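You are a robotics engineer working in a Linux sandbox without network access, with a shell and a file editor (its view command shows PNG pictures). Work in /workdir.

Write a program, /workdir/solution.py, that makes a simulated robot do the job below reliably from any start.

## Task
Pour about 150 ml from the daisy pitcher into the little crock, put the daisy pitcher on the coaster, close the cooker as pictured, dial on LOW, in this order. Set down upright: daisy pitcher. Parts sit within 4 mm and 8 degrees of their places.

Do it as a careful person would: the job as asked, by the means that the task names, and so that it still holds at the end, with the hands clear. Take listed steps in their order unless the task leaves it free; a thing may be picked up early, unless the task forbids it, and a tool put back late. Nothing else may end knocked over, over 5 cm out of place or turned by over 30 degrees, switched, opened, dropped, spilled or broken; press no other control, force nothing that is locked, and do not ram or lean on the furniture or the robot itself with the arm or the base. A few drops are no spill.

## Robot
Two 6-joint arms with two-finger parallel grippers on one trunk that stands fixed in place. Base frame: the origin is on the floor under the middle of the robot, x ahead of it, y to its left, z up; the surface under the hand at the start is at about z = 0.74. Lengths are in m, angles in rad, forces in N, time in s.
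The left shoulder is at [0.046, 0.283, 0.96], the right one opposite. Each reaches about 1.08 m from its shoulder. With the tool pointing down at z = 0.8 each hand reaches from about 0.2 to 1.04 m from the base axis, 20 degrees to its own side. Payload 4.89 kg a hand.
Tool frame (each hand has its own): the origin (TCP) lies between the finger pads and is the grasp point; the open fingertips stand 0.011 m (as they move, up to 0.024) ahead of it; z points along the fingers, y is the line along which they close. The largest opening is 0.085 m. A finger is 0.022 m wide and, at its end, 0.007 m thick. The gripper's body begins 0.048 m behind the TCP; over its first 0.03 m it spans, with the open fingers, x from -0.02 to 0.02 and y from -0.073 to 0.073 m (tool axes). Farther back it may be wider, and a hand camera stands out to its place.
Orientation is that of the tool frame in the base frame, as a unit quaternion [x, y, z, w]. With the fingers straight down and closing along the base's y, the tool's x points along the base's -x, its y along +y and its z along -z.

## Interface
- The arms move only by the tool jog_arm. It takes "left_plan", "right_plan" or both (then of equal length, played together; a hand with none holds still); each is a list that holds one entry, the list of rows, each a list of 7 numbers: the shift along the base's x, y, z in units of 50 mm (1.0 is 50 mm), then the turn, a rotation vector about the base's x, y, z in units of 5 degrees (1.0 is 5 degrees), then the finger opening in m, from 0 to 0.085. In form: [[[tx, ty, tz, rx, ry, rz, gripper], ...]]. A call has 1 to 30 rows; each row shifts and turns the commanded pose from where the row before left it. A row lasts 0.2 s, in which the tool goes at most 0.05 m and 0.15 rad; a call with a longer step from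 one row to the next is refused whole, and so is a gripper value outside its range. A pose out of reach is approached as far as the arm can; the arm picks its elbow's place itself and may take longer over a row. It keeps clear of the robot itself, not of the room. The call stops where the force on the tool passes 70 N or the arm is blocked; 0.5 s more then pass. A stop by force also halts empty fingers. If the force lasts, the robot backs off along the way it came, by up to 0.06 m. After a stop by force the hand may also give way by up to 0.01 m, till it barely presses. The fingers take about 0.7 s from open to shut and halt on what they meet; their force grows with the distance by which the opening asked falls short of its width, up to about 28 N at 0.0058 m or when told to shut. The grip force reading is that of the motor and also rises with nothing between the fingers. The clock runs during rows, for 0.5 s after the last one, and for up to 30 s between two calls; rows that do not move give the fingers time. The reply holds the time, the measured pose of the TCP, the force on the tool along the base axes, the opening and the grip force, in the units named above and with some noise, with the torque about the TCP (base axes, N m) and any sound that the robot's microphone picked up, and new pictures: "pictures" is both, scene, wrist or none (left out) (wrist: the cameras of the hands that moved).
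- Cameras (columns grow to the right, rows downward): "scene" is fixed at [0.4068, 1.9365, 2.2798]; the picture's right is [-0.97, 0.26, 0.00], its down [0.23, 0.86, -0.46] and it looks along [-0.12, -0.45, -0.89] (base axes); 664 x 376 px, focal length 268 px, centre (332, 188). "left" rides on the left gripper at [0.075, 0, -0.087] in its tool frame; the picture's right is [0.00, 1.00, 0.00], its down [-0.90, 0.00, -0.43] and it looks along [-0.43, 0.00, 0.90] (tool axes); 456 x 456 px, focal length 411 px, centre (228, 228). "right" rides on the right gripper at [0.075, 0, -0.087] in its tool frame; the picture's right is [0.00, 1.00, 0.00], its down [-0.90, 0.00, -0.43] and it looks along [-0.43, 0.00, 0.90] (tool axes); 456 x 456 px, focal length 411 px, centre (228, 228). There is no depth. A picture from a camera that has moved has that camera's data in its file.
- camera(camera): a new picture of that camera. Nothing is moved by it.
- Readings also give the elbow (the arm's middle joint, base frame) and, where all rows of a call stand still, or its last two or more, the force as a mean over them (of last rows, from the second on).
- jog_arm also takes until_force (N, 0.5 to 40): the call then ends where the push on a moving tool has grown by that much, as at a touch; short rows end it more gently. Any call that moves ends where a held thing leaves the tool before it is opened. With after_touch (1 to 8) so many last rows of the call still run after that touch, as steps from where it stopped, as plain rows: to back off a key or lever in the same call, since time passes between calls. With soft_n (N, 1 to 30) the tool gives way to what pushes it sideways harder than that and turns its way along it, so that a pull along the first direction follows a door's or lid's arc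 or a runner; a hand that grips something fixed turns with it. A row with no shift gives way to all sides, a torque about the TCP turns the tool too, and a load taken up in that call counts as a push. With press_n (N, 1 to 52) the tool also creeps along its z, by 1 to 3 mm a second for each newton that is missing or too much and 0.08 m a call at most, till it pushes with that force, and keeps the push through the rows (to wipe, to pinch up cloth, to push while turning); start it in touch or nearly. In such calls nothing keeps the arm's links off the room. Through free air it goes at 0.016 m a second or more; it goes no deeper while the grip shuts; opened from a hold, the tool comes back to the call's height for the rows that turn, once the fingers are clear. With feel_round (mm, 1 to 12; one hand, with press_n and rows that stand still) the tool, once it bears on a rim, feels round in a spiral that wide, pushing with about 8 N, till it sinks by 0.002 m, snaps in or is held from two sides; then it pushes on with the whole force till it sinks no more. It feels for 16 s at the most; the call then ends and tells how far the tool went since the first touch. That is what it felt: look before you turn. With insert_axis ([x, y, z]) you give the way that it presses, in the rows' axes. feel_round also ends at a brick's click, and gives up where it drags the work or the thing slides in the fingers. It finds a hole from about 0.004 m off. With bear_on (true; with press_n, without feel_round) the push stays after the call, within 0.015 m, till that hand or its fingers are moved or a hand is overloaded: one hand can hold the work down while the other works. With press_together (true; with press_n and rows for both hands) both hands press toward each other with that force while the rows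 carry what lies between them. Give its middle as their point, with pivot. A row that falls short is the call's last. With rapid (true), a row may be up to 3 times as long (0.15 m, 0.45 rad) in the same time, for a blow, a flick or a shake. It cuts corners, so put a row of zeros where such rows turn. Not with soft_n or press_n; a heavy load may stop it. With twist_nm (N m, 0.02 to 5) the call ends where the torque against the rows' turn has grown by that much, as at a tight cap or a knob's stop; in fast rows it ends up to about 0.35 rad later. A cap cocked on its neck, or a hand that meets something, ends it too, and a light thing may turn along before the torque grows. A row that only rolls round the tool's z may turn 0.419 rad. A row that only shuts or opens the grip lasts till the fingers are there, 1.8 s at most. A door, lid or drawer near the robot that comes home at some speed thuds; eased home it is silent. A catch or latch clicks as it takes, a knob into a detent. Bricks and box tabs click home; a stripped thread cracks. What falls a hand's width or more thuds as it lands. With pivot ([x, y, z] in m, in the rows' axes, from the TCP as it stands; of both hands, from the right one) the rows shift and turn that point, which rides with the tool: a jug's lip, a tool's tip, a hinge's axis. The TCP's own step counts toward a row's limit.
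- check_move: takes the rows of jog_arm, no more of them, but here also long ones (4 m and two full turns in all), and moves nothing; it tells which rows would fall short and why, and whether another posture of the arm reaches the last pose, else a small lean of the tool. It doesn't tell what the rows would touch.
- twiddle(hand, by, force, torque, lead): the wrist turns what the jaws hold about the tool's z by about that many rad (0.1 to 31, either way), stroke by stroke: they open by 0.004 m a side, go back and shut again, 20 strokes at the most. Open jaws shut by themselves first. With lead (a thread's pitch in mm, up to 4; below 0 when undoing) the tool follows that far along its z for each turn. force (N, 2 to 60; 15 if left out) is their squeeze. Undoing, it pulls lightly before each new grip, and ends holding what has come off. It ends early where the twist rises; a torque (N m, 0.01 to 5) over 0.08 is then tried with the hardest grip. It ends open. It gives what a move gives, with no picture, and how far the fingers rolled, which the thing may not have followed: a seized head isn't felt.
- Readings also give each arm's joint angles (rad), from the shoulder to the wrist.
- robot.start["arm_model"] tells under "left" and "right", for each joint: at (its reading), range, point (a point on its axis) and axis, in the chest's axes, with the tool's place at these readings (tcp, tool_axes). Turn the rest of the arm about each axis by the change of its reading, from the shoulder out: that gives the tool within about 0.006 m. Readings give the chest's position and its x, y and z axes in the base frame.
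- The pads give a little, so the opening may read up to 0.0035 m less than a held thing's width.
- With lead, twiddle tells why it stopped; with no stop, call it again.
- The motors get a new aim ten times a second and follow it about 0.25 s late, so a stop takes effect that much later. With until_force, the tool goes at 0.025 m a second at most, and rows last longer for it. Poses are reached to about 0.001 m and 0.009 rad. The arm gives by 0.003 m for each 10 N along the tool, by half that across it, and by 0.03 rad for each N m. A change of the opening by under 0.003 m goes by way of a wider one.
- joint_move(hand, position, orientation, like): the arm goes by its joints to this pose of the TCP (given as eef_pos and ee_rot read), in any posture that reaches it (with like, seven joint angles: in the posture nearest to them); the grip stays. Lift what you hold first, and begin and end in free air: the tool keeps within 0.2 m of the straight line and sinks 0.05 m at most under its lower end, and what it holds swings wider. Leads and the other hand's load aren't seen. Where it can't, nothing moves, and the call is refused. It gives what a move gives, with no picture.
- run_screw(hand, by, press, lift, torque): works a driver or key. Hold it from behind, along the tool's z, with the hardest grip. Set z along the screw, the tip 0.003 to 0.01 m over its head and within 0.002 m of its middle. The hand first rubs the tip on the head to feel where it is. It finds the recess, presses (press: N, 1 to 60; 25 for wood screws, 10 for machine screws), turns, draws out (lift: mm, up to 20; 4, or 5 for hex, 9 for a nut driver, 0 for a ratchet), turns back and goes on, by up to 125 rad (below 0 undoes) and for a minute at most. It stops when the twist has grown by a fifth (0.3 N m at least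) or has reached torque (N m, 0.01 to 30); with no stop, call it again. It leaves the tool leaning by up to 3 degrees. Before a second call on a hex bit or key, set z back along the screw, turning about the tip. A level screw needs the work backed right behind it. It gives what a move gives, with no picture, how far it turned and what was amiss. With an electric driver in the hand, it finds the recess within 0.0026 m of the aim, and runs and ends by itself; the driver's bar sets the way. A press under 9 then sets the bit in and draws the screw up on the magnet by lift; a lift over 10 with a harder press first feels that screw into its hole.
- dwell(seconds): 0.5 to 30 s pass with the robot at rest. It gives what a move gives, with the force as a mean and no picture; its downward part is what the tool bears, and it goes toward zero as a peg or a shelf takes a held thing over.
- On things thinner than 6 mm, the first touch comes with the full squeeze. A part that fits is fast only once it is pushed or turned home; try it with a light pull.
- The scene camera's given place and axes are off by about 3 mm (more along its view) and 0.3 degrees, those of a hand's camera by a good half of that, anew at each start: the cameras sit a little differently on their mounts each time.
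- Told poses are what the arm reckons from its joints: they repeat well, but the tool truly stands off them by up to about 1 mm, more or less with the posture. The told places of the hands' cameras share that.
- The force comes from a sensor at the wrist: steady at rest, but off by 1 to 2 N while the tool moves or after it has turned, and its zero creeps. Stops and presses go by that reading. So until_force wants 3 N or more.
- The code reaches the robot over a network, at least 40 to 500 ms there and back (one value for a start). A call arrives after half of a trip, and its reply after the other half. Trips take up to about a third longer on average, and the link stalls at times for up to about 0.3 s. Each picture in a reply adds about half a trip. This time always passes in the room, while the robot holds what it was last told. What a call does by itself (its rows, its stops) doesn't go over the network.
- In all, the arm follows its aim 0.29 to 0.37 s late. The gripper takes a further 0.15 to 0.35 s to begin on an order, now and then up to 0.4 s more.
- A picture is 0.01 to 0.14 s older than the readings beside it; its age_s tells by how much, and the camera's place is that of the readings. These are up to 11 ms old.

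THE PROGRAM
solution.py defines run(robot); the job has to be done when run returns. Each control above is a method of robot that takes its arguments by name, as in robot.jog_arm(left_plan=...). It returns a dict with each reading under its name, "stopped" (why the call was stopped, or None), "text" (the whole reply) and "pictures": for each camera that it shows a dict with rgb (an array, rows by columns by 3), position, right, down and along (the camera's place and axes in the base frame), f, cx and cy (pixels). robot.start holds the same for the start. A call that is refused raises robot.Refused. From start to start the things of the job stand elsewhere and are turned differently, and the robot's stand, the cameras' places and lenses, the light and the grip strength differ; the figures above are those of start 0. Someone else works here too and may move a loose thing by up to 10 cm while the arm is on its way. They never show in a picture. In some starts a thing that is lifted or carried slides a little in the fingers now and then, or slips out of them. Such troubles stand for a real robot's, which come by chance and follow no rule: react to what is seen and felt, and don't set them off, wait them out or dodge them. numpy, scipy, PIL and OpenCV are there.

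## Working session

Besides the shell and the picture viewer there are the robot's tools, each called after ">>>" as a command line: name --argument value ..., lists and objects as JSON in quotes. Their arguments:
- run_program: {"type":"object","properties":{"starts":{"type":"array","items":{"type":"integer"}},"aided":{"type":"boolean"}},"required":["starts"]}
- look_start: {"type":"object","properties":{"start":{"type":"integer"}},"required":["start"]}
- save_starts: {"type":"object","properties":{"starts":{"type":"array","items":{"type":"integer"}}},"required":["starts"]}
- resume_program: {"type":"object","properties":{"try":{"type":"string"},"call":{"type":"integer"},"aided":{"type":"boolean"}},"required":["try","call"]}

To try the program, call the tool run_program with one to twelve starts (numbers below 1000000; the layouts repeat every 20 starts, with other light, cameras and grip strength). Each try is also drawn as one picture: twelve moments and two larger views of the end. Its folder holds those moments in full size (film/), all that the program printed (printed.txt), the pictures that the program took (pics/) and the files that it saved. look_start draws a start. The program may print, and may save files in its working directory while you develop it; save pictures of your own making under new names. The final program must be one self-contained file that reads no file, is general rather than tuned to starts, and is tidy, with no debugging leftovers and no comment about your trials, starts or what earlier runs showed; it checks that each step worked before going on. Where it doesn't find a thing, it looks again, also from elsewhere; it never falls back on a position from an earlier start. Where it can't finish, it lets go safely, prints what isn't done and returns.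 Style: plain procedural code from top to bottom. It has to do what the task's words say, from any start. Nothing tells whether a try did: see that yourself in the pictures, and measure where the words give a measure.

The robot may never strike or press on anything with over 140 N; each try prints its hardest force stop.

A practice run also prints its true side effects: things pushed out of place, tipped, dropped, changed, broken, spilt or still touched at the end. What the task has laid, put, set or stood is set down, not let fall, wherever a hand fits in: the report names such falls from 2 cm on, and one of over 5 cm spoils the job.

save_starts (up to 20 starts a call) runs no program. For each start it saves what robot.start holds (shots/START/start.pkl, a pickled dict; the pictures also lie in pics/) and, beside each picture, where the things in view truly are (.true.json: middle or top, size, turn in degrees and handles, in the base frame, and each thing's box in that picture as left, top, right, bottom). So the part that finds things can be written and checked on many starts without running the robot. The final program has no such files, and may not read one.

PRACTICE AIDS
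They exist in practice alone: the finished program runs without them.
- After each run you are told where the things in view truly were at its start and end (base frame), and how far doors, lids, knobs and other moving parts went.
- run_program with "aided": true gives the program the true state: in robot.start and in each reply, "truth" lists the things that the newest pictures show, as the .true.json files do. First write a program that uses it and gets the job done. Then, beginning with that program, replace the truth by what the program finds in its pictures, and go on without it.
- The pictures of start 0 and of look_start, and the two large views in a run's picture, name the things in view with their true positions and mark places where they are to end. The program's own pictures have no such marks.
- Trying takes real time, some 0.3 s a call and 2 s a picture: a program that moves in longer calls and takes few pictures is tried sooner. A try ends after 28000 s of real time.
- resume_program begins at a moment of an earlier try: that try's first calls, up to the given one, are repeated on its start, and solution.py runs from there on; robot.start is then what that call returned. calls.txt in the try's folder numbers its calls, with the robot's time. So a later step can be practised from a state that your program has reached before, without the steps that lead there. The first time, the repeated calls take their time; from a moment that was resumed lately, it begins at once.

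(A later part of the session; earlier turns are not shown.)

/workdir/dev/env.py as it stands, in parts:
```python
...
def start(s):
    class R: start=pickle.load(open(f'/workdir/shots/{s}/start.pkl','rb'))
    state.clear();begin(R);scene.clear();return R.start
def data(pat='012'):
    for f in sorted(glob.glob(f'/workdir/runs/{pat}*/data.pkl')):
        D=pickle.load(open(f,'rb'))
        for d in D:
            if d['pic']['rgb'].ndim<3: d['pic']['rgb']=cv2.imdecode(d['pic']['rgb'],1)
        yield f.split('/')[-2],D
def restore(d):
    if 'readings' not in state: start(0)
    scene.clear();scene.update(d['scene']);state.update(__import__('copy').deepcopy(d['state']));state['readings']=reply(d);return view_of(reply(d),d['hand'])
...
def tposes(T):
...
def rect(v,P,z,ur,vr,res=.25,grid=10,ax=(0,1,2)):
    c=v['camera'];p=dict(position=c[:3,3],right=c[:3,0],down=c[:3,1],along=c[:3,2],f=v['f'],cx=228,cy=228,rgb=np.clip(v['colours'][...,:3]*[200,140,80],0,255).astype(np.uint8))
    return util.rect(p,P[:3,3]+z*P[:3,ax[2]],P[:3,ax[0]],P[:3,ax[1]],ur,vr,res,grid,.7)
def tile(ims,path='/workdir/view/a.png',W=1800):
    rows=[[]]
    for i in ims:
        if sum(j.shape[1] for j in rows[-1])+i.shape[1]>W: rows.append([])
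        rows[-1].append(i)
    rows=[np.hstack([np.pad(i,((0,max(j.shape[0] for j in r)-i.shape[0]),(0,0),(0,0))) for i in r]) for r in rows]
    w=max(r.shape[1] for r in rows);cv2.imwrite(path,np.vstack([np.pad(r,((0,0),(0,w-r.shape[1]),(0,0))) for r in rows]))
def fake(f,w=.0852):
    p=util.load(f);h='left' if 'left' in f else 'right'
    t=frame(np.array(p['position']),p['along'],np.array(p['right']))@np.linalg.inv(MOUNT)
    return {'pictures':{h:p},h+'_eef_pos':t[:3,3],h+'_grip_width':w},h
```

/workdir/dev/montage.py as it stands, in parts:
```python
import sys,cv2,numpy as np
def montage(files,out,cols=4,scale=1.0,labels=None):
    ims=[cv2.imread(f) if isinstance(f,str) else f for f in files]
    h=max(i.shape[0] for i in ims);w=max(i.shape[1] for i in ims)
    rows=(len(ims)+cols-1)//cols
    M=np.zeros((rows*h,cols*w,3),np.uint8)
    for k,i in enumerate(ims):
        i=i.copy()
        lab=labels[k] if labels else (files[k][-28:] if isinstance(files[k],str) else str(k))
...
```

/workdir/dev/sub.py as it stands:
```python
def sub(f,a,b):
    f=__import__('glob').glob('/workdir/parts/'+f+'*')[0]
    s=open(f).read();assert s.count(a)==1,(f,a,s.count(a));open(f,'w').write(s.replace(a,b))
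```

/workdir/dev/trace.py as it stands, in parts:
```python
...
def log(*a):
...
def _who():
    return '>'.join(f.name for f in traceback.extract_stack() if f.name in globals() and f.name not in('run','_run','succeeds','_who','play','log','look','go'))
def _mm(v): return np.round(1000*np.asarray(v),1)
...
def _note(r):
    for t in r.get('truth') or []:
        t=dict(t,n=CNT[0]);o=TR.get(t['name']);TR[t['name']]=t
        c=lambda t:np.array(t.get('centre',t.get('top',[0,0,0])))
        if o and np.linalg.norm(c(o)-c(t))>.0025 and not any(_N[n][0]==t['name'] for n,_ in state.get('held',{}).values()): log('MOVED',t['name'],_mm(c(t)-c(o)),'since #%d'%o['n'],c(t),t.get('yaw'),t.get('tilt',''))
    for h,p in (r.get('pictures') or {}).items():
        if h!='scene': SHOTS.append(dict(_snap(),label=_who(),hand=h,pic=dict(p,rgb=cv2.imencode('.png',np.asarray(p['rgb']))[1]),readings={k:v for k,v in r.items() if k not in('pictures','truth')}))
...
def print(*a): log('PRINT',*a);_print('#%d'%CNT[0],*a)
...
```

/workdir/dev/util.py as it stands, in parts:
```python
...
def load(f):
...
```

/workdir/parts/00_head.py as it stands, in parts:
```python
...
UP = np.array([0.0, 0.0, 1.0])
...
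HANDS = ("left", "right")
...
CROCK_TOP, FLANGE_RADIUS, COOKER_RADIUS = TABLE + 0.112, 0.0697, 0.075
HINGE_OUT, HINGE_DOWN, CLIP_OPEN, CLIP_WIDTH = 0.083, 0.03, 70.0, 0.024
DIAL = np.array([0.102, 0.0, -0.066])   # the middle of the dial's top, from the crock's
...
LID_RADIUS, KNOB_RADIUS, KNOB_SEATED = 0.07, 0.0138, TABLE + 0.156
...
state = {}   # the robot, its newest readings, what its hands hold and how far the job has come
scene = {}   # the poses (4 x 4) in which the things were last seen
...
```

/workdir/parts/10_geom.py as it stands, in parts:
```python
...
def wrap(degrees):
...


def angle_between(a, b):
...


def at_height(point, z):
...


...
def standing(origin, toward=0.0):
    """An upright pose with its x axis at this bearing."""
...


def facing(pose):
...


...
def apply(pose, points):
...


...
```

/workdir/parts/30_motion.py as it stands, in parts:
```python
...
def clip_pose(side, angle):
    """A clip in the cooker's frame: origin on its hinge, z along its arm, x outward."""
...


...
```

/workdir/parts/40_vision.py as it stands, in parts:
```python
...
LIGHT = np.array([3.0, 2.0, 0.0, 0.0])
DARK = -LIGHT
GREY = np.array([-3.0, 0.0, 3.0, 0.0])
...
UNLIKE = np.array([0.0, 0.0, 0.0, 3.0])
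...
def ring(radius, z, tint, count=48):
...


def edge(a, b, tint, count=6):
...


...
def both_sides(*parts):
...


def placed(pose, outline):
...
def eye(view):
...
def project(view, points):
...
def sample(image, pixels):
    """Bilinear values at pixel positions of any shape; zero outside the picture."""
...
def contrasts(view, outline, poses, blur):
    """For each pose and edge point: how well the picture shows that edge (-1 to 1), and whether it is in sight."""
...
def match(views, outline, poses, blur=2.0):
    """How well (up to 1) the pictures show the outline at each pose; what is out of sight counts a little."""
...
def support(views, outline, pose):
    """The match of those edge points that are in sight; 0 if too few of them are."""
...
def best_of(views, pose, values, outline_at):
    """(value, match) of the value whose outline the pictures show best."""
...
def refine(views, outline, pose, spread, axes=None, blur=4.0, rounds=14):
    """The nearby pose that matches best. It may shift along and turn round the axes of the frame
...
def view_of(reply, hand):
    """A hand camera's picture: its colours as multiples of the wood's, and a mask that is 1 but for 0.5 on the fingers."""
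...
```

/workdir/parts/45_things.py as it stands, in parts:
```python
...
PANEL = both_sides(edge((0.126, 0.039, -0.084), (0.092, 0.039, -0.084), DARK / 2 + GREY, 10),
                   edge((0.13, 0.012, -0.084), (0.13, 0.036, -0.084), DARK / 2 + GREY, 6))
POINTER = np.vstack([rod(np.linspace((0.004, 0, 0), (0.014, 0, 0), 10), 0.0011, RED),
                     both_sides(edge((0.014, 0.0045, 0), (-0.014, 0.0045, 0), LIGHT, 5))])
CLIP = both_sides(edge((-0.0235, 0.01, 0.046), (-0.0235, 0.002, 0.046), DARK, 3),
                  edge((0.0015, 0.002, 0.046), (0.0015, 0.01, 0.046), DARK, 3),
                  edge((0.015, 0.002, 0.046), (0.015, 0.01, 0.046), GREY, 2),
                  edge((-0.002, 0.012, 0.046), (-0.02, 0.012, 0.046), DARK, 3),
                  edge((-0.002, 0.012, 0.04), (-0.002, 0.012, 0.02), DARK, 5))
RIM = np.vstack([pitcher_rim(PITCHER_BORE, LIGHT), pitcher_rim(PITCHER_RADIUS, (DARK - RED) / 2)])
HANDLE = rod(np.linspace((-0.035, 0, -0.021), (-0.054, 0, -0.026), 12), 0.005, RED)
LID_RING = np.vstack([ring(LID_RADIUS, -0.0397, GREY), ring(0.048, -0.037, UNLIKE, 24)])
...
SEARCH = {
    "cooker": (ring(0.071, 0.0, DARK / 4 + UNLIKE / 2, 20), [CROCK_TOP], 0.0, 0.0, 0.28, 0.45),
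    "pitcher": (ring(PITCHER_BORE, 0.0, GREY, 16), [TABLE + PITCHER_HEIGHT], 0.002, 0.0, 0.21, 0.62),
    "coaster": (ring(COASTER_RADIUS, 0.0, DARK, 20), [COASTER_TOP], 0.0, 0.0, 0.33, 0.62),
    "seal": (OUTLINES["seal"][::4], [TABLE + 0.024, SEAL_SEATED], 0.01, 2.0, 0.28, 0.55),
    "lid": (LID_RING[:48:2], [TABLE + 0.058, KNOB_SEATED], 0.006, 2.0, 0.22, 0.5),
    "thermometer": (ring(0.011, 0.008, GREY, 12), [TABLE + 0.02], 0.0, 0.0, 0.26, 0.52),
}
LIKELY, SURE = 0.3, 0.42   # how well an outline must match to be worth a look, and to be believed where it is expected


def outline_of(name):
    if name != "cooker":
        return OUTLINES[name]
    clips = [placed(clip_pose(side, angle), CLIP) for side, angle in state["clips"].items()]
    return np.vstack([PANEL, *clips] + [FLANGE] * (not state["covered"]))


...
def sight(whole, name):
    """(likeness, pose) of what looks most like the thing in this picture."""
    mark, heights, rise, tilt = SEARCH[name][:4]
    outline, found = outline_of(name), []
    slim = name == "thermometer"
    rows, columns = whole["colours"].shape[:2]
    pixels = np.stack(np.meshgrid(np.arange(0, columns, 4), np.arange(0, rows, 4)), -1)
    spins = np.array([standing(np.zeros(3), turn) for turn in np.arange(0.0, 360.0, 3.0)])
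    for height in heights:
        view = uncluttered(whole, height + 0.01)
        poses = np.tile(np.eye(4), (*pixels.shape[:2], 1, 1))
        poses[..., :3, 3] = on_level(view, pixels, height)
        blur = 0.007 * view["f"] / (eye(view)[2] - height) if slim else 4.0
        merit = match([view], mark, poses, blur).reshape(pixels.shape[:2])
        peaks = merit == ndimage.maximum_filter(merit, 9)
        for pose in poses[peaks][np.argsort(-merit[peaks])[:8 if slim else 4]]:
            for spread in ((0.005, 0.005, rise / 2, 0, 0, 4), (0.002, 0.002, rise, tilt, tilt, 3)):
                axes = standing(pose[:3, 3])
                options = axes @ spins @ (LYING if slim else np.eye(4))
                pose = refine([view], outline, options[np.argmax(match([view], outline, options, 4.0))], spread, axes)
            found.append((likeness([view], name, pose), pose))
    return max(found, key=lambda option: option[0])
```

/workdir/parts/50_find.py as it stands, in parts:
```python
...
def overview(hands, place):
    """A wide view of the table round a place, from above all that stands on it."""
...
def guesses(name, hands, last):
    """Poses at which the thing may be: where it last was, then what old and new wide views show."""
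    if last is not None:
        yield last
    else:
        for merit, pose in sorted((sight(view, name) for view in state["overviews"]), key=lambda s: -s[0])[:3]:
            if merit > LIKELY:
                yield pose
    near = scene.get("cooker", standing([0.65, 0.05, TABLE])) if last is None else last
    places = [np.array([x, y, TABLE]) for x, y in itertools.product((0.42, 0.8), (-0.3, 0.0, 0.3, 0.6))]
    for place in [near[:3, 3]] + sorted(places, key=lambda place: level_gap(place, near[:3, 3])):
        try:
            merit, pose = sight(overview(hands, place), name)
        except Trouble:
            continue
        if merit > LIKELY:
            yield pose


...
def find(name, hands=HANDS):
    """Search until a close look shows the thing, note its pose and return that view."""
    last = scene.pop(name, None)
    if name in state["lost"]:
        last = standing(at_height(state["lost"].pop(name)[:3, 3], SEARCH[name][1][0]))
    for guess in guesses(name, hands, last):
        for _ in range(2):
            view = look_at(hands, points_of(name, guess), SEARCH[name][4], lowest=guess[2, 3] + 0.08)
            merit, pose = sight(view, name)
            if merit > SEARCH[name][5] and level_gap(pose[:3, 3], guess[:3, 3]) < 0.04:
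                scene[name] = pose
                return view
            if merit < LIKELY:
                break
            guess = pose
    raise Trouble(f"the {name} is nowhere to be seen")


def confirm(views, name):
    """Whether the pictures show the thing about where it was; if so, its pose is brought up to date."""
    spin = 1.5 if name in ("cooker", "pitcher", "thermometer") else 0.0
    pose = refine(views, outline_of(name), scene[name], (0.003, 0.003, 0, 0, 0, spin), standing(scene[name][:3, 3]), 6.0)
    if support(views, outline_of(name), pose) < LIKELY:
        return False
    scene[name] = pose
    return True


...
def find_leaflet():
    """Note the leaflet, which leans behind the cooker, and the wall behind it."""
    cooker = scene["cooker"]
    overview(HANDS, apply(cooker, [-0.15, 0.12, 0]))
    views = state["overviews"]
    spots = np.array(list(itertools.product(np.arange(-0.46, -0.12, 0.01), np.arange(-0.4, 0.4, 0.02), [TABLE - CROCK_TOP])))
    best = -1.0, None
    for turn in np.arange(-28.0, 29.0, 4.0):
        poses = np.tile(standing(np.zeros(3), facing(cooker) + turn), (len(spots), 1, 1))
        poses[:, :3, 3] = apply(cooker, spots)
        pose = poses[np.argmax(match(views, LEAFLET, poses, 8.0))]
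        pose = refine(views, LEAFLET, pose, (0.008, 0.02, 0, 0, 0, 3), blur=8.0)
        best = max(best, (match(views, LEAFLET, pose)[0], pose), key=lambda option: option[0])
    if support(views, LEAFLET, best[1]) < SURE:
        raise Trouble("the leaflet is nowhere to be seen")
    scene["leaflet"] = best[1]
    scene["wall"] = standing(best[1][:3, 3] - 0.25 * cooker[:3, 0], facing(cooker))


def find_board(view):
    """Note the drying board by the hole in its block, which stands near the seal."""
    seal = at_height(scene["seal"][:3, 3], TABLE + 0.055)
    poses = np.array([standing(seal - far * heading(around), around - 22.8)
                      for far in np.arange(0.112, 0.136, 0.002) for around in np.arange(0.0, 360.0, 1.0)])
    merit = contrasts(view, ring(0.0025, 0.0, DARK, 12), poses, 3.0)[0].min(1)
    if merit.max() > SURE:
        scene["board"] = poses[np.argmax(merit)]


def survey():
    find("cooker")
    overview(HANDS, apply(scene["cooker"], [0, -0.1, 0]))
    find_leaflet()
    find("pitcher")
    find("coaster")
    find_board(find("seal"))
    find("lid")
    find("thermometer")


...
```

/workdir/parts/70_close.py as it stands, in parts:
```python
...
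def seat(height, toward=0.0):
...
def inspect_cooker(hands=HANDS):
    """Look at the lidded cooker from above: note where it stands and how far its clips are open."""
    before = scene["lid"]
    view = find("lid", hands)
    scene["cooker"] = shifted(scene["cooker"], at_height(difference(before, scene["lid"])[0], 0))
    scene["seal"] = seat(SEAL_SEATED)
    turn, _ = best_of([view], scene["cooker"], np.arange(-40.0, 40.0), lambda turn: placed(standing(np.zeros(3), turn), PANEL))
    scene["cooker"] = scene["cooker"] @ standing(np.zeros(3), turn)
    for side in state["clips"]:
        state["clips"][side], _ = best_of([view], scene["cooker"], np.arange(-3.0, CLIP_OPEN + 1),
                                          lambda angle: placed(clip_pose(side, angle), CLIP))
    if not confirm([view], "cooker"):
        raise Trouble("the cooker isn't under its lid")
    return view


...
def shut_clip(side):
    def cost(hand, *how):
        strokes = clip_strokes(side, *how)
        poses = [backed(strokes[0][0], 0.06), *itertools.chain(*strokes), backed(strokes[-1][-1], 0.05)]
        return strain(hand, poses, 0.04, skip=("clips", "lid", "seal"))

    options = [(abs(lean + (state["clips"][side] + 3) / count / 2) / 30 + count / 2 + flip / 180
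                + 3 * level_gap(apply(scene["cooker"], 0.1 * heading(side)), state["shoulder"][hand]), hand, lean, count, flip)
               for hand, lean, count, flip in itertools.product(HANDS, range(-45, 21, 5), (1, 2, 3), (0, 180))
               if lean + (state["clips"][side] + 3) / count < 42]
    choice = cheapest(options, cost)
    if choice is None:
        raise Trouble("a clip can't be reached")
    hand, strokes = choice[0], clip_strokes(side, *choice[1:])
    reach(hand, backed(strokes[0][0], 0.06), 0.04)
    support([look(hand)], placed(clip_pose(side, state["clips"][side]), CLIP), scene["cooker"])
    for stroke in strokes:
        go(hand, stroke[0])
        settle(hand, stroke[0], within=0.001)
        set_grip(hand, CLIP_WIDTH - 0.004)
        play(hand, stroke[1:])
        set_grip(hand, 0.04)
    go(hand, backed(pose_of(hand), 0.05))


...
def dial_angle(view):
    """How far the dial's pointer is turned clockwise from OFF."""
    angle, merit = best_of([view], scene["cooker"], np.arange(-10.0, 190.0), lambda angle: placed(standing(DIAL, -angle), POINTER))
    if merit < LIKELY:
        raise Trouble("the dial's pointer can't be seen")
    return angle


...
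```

View /workdir/view/a.png

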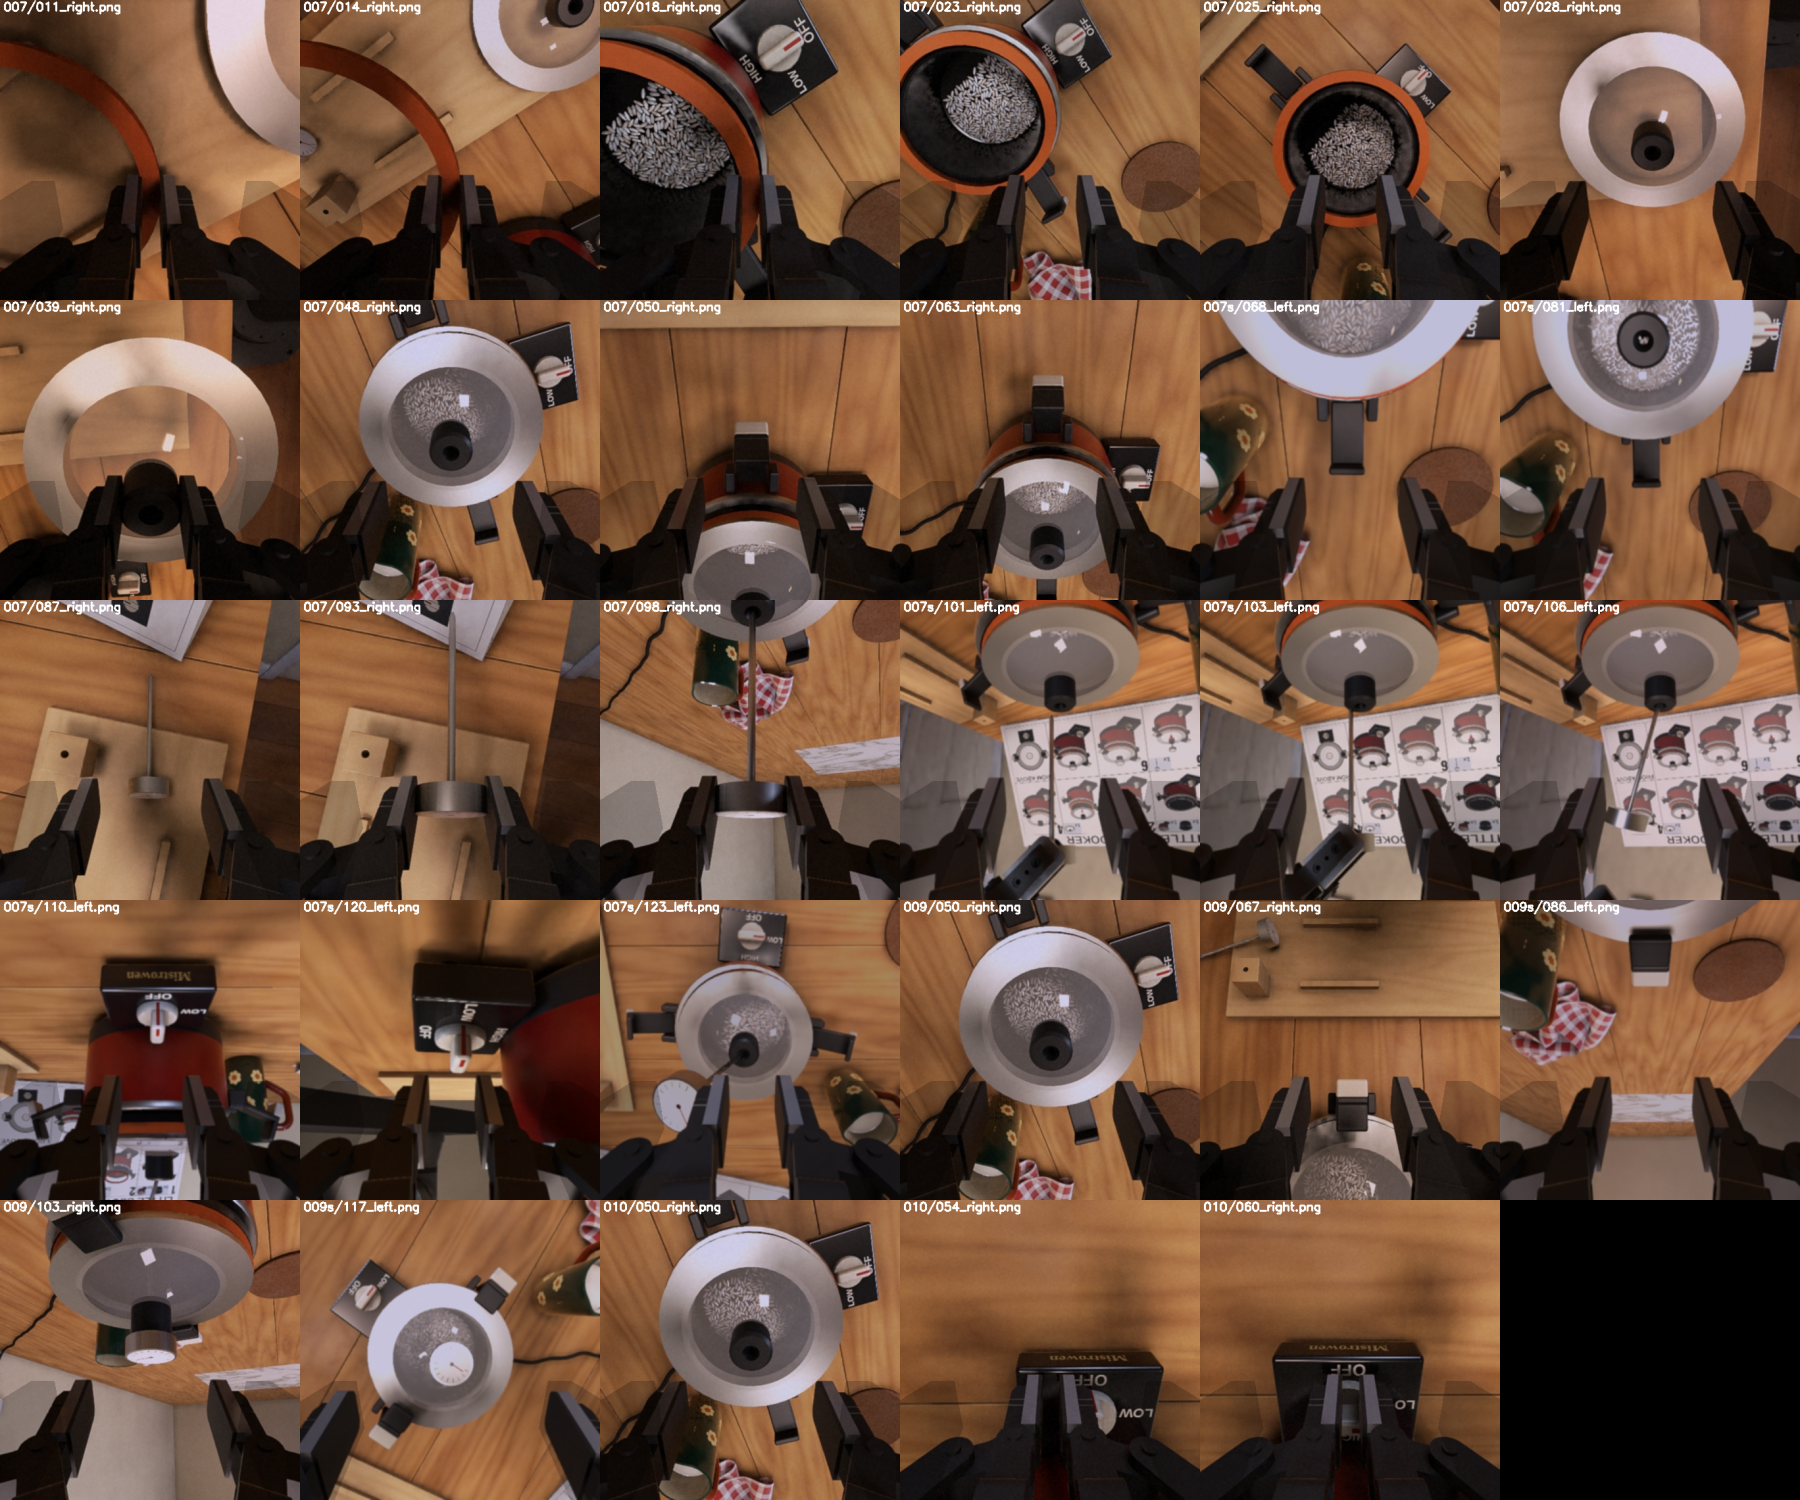

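```bash
cd /workdir && cat > dev/clipv.py <<'E'
exec(open('/workdir/dev/env.py').read())
c=[]
for n,D in data('014'):
    for d in D:
        if 'cooker' not in d['scene']: continue
        v=restore(d)
        for side in (90.,-90.):
            P=scene['cooker']@clip_pose(side,70);q=apply(P,[0,0,.04]);e=apply(np.linalg.inv(P),eye(v))
            if sample(v['colours'],project(v,apply(P,[[-.03,0,.06],[.02,0,.06],[0,0,0]])))[:,3].min()>.99: c.append((abs(e[1])/np.linalg.norm(e)**2,v,P,np.sign(e[1])))
c.sort(key=lambda x:-x[0])
ims=[rect(v,P,.012*s,(-35,30),(-10,60),.15,10,(0,2,1)) for _,v,P,s in c[:4]]
start(1);r,h=fake(glob.glob('runs/009*/pics/117*.png')[0]);v=view_of(r,h);state['covered']=True
m,L=sight(v,'lid');print(m,L[:3,3]);C=standing(at_height(L[:3,3],CROCK_TOP),135.)
for side in (90.,-90.): ims.append(rect(v,C@clip_pose(side,0),.046,(-35,30),(-30,30),.15))
ims.append(rect(v,C,-.066,(70,135),(-30,30),.15))
tile(ims,W=1830)
E
python3 dev/clipv.py
```

```text
0.32659708569190116 [ 0.6931 -0.1254  0.8041]
```

View /workdir/view/a.png

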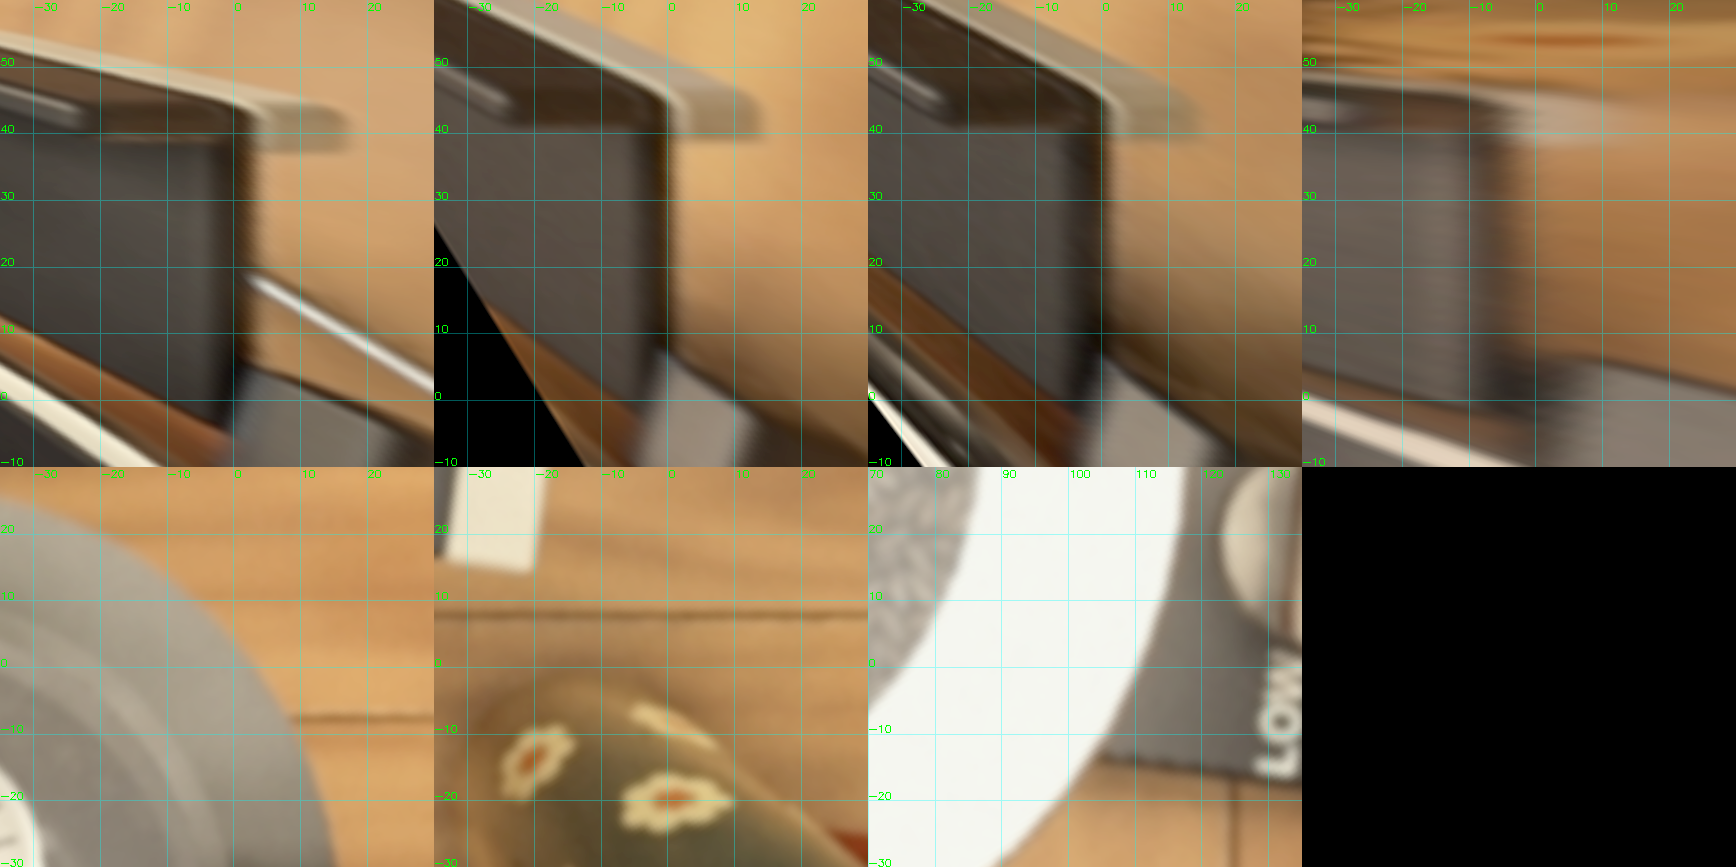

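```bash
cd /workdir && python3 - <<'E'
exec(open('dev/sub.py').read())
sub('45','''CLIP = both_sides(edge((-0.0235, 0.01, 0.046), (-0.0235, 0.002, 0.046), DARK, 3),
                  edge((0.0015, 0.002, 0.046), (0.0015, 0.01, 0.046), DARK, 3),
                  edge((0.015, 0.002, 0.046), (0.015, 0.01, 0.046), GREY, 2),
                  edge((-0.002, 0.012, 0.046), (-0.02, 0.012, 0.046), DARK, 3),
                  edge((-0.002, 0.012, 0.04), (-0.002, 0.012, 0.02), DARK, 5))
''','''CLIP_HOOK = both_sides(edge((-0.0235, 0.01, 0.044), (-0.0235, 0.002, 0.044), DARK, 3),
                       edge((0.0015, 0.002, 0.046), (0.0015, 0.01, 0.046), DARK, 3),
                       edge((0.015, 0.002, 0.046), (0.015, 0.01, 0.046), GREY, 3),
                       edge((-0.002, 0.012, 0.046), (-0.02, 0.012, 0.046), DARK, 3))
CLIP_ARM = both_sides(edge((-0.002, 0.012, 0.042), (-0.002, 0.012, 0.014), DARK / 2 + GREY, 7),
                      edge((-0.023, 0.002, 0.046), (-0.023, 0.01, 0.046), DARK / 2 + GREY, 3))
''')
sub('45','''def outline_of(name):''','''def clip_outline(side, angle):
    """What shows of a clip from above."""
    return placed(clip_pose(side, angle), CLIP_ARM if angle > 50 else CLIP_HOOK)


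def outline_of(name):''')
sub('45','placed(clip_pose(side, angle), CLIP) for','clip_outline(side, angle) for')
sub('70','''np.arange(-3.0, CLIP_OPEN + 1),
                                          lambda angle: placed(clip_pose(side, angle), CLIP))''','''[*range(-3, 51), CLIP_OPEN],
                                          lambda angle: clip_outline(side, angle))''')
sub('70','placed(clip_pose(side, state["clips"][side]), CLIP)','clip_outline(side, state["clips"][side])')
sub('45','0.006, 2.0, 0.22, 0.5),','0.006, 6.0, 0.22, 0.5),')
sub('45','0.01, 2.0, 0.28, 0.55),','0.01, 3.0, 0.28, 0.55),')
sub('45','''            for spread in ((0.005, 0.005, rise / 2, 0, 0, 4), (0.002, 0.002, rise, tilt, tilt, 3)):
                axes = standing(pose[:3, 3])
                options = axes @ spins @ (LYING if slim else np.eye(4))
                pose = refine([view], outline, options[np.argmax(match([view], outline, options, 4.0))], spread, axes)
''','''            for spread, blur in (((0.005, 0.005, rise / 2, 0, 0, 4), 4.0), ((0.002, 0.002, rise, tilt, tilt, 3), 4.0 + tilt)):
                options = standing(pose[:3, 3]) @ spins @ (LYING if slim else np.eye(4))
                pose = options[np.argmax(match([view], outline, options, 4.0))]
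                pose = refine([view], outline, pose, spread, standing(apply(pose, mark[:, :3].mean(0))), blur)
''')
sub('45','''np.arange(0.0, 360.0, 3.0)])
    for height''','''np.arange(0.0, 360.0, 3.0 if name in POINTED else 360.0)])
    for height''')
sub('45','''for spread, blur in (((0.005, 0.005, rise / 2, 0, 0, 4), 4.0), ((0.002, 0.002, rise, tilt, tilt, 3), 4.0 + tilt)):''','''for spread in ((0.005, 0.005, rise / 2, 0, 0, spin), (0.002, 0.002, rise, tilt, tilt, spin)):''')
sub('45','mean(0))), blur)','mean(0))), 4.0 + spread[3])')
sub('45','''    slim = name == "thermometer"
''','''    slim, spin = name == "thermometer", 3.5 * (name in POINTED)
''')
sub('45','''LIKELY, SURE =''','''POINTED = ("cooker", "pitcher", "thermometer")   # the others are round
LIKELY, SURE =''')
sub('50','''    spin = 1.5 if name in ("cooker", "pitcher", "thermometer") else 0.0
''','''    spin = 1.5 * (name in POINTED)
''')
sub('45','[:8 if slim else 4]','[:8 if slim else 3]')
sub('45','''LYING = ''','''BOARD = np.vstack([ring(0.0025, 0.0, DARK, 12)] + [
    edge((*a, -0.045), (*b, -0.045), LIGHT + UNLIKE, 8)
    for a, b in (((0.02, -0.035), (0.2, -0.035)), ((0.2, 0.131), (-0.03, 0.131)), ((-0.034, 0.125), (-0.034, 0.03)))])
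LYING = ''')
sub('50','''    merit = contrasts(view, ring(0.0025, 0.0, DARK, 12), poses, 3.0)[0].min(1)
''','''    merit = match([view], BOARD, poses, 3.0)
''')
sub('50','''by the hole in its block, which stands near the seal."""''','''by its edges and the hole in its block, which stands near the seal."""''')
sub('50','''    if last is not None:
        yield last
    else:
        for merit, pose in sorted((sight(view, name) for view in state["overviews"]), key=lambda s: -s[0])[:3]:
            if merit > LIKELY:
                yield pose
''','''    enough = SEARCH[name][5]
    if last is not None:
        yield last
    else:
        doubtful = []
        for view in state["overviews"][::-1]:
            merit, pose = sight(view, name)
            if merit > enough:
                yield pose
            elif merit > enough - 0.12:
                doubtful.append(pose)
        yield from doubtful[:3]
''')
sub('50','''        if merit > LIKELY:
            yield pose


def points_of''','''        if merit > enough - 0.12:
            yield pose


def points_of''')
sub('50','''            if merit < LIKELY:
                break''','''            if merit < enough - 0.12:
                break''')
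sub('50','if merit > SEARCH[name][5] and','if merit > enough and')
sub('50','SEARCH[name][4], lowest','distance, lowest')
sub('50','''    last = scene.pop(name, None)
''','''    last, (distance, enough) = scene.pop(name, None), SEARCH[name][4:]
''')
sub('50','''    overview(HANDS, apply(scene["cooker"], [0, -0.1, 0]))
''','''    for beside in ((0.0, -0.1, 0), (0.12, 0.2, 0), (-0.15, 0.15, 0)):
        overview(HANDS, apply(scene["cooker"], beside))
''')
sub('50','''    overview(HANDS, apply(cooker, [-0.15, 0.12, 0]))
''','')
E
sed -i "s/        t=dict(t,n=CNT\[0\]);o=TR/        if t['name']=='coaster' and 'top' not in t: continue\n        t=dict(t,n=CNT[0]);o=TR/; s/'_who','play'/'_who','_note','play'/" dev/trace.py
cat > dev/ftest.py <<'E'
exec(open('/workdir/dev/env.py').read())
import re
from multiprocessing import Pool
cv2.setNumThreads(1)
def job(run):
  out=[]
  for n,D in data(run):
    L=open(f'/workdir/runs/{n}/log.txt').read()
    for d in D:
        if 'find>look_at' not in d['label']: continue
        name=re.search(r'\n#%d \d+ sight (\w+)'%d['n'],L).group(1)
        if name not in sys.argv[2].split(','): continue
        v=restore(d);m,p=sight(v,name);T=tposes(d['truth']).get(name)
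        s='%s #%d %s %.2f %s tilt %.1f'%(n[9:],d['n'],name,m,np.round(1000*(p-T)[:3,3],1),angle_between(p[:3,2],UP))
        if name=='cooker': s+=' yaw %.1f'%wrap(facing(p)-facing(T))
        if name=='seal' and 'survey' in d['label']:
            scene['seal']=p;scene.pop('board',0);find_board(v);s+=' board %.0f %.2f'%(facing(scene['board']),support([v],BOARD,scene['board'])) if 'board' in scene else ' NONE'
        out.append((name,s))
  return out
with Pool(2) as P: R=sum(P.map(job,[f.split('/')[-1] for f in sorted(glob.glob('/workdir/runs/%s*'%sys.argv[1]))]),[])
for _,s in sorted(R): print(s)
E
export OMP_NUM_THREADS=1 OPENBLAS_NUM_THREADS=1; python3 dev/ftest.py 014 cooker,seal,lid | awk '$1!="45" || ++c<8'
python3 - <<'E'
exec(open('/workdir/dev/env.py').read())
start(1);C=standing([.647,-.110,CROCK_TOP],135.);scene['cooker']=C;state['covered']=True;ims=[]
for f,w,name in(('007*/pics/025',.03,'seal'),('007*/pics/048',.06,'lid'),('009*/pics/117',.085,'')):
    r,h=fake(glob.glob('runs/%s*.png'%f)[0],w);v=view_of(r,h)
    if name: m,p=sight(v,name);print(name,m,p[:3,3],angle_between(p[:3,2],UP))
    else:
        p=refine([v],LID_RING,seat(KNOB_SEATED),(.005,.005,0,0,0,0),blur=10);scene['cooker']=C=standing(at_height(p[:3,3],CROCK_TOP),135.)
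    turn,m=best_of([v],C,np.arange(-40.,40),lambda t:placed(standing(np.zeros(3),t),PANEL));C2=C@standing(np.zeros(3),turn);print(turn,m)
    print([best_of([v],C2,[*range(-3,51),70],lambda a:clip_outline(s,a)) for s in(90.,-90.)])
    print(best_of([v], C2, np.arange(-10.0, 190.0), lambda angle: placed(standing(DIAL, -angle), POINTER)))
E
```

```text
40 #2 cooker 0.80 [-0.2  0.4  0. ] tilt 0.0 yaw -0.2
41 #2 cooker 0.78 [0.7 0.8 0. ] tilt 0.0 yaw -0.2
42 #2 cooker 0.84 [-0.4 -1.2  0. ] tilt 0.0 yaw -0.3
43 #2 cooker 0.82 [ 0.3 -0.3  0. ] tilt 0.0 yaw -0.2
44 #2 cooker 0.87 [ 0.2 -0.   0. ] tilt 0.0 yaw -0.1
45 #2 cooker 0.78 [-0.1  0.1  0. ] tilt 0.0 yaw 0.1
45 #63 cooker 0.81 [ 0.3 -0.1  0. ] tilt 0.0 yaw 0.1
46 #4 cooker 0.81 [0.8 0.3 0. ] tilt 0.0 yaw -0.1
50 #4 cooker 0.82 [ 0.6 -0.2  0. ] tilt 0.0 yaw -0.0
52 #2 cooker 0.81 [0.4 0.2 0. ] tilt 0.0 yaw 0.2
55 #2 cooker 0.24 [134.1 -52.4   0. ] tilt 0.0 yaw -84.2
55 #6 cooker 0.82 [0.8 0.1 0. ] tilt 0.0 yaw 0.0
57 #2 cooker 0.80 [-0.4  0.1  0. ] tilt 0.0 yaw -0.2
58 #2 cooker 0.80 [ 0.5 -0.3  0. ] tilt 0.0 yaw -0.2
40 #14 lid 0.96 [-0.4 -0.1 -0. ] tilt 0.2
41 #15 lid 0.94 [-1.2  1.2 -0.5] tilt 0.2
42 #14 lid 0.33 [123.3 230.8  89.1] tilt 5.2
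42 #16 lid 0.34 [160.1 259.8  84.6] tilt 9.2
42 #18 lid 0.74 [-1.   0.2 -2.3] tilt 1.3
42 #20 lid 0.97 [0.4 0.2 0.9] tilt 0.2
43 #14 lid 0.78 [-1.4  1.  -2.1] tilt 1.4
43 #16 lid 0.96 [-0.1  0.5  0.6] tilt 0.1
44 #15 lid 0.96 [-0.6 -0.6  0.3] tilt 0.2
45 #16 lid 0.90 [-1.   4.2 -0.2] tilt 9.4
45 #18 lid 0.90 [-0.9  4.  -0.2] tilt 9.4
45 #20 lid 0.38 [256.1  17.2  90.5] tilt 1.1
45 #22 lid 0.26 [252.4  12.8  92.5] tilt 13.6
45 #26 lid 0.31 [256.   17.1  92.3] tilt 2.1
46 #16 lid 0.97 [-0.1  0.2  0.5] tilt 0.2
50 #16 lid 0.96 [-0.5  0.5  0.4] tilt 0.2
52 #14 lid 0.96 [ 0.3 -0.1 -0. ] tilt 0.3
55 #18 lid 0.97 [-0.8  0.5  0.8] tilt 0.2
57 #14 lid 0.26 [164.1 275.7 105. ] tilt 16.9
57 #16 lid 0.33 [189.5 255.4  91. ] tilt 12.0
57 #18 lid 0.30 [537.7  21.   90.6] tilt 13.4
57 #22 lid 0.43 [189.9 269.6  90. ] tilt 4.0
57 #24 lid 0.41 [196.1 264.6  91.2] tilt 3.2
57 #28 lid 0.84 [-0.1  0.5 -0.4] tilt 0.0
58 #16 lid 0.28 [ 403.6 -301.6   97.1] tilt 2.8
58 #18 lid 0.41 [280.6  34.2  88.7] tilt 2.7
58 #20 lid 0.31 [264.2  58.7  83.4] tilt 7.8
58 #24 lid 0.94 [ 0.3 -0.7 -0. ] tilt 0.2
40 #12 seal 0.89 [-0.2 -1.3 -1.9] tilt 0.4 board 133 0.42
41 #13 seal 0.91 [-1.1  0.3 -1.6] tilt 0.3 board 135 0.51
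42 #12 seal 0.92 [-0.2  0.2 -0.6] tilt 0.2 board 171 0.51
43 #12 seal 0.89 [-0.8  0.2 -1.1] tilt 0.4 board 136 0.46
44 #13 seal 0.92 [ 0.3 -0.2 -1.4] tilt 0.6 board 137 0.42
46 #14 seal 0.89 [ 0.5  0.  -0.9] tilt 1.6 board 132 0.51
50 #14 seal 0.91 [-0.2  0.4 -1.3] tilt 0.8 board 134 0.43
52 #12 seal 0.92 [-0.4 -1.2 -1.5] tilt 0.2 board 132 0.69
55 #16 seal 0.90 [-0.3  1.2 -0.6] tilt 0.7 board 140 0.55
57 #12 seal 0.92 [ 0.5  0.7 -1. ] tilt 0.7 board -180 0.45
58 #14 seal 0.91 [ 0.3 -0.3 -1.2] tilt 0.3 board 125 0.55
seal 0.6855026348183554 [ 0.6468 -0.1105  0.8566] 2.1057998731571725
0.0 0.91150814
[(70, np.float32(0.9094392)), (-3, 0.0)]
(np.float64(-3.0), np.float32(0.87142557))
lid 0.6249471004062798 [ 0.6452 -0.111   0.8976] 1.0509484441320245
0.0 0.91698945
[(16, np.float32(0.54139656)), (70, np.float32(0.81469995))]
(np.float64(1.0), np.float32(0.86754614))
-8.0 0.901152
[(-1, np.float32(0.77056116)), (0, np.float32(0.88896275))]
(np.float64(88.0), np.float32(0.92375344))
```

```bash
cd /workdir && python3 - <<'E'
exec(open('/workdir/dev/env.py').read())
ims=[]
for n,D in data('014_start4[013]'):
    e=pickle.load(open(f'runs/{n}/end.pkl','rb'))['scene']
    for d in D:
        v=restore(d)
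        if d['n'] in(6,12,13): ims.append(rect(v,e['board'],-.045,(-60,360),(-60,150),.47,20))
tile(ims,W=1830)
E
```

```text
(no output)
```

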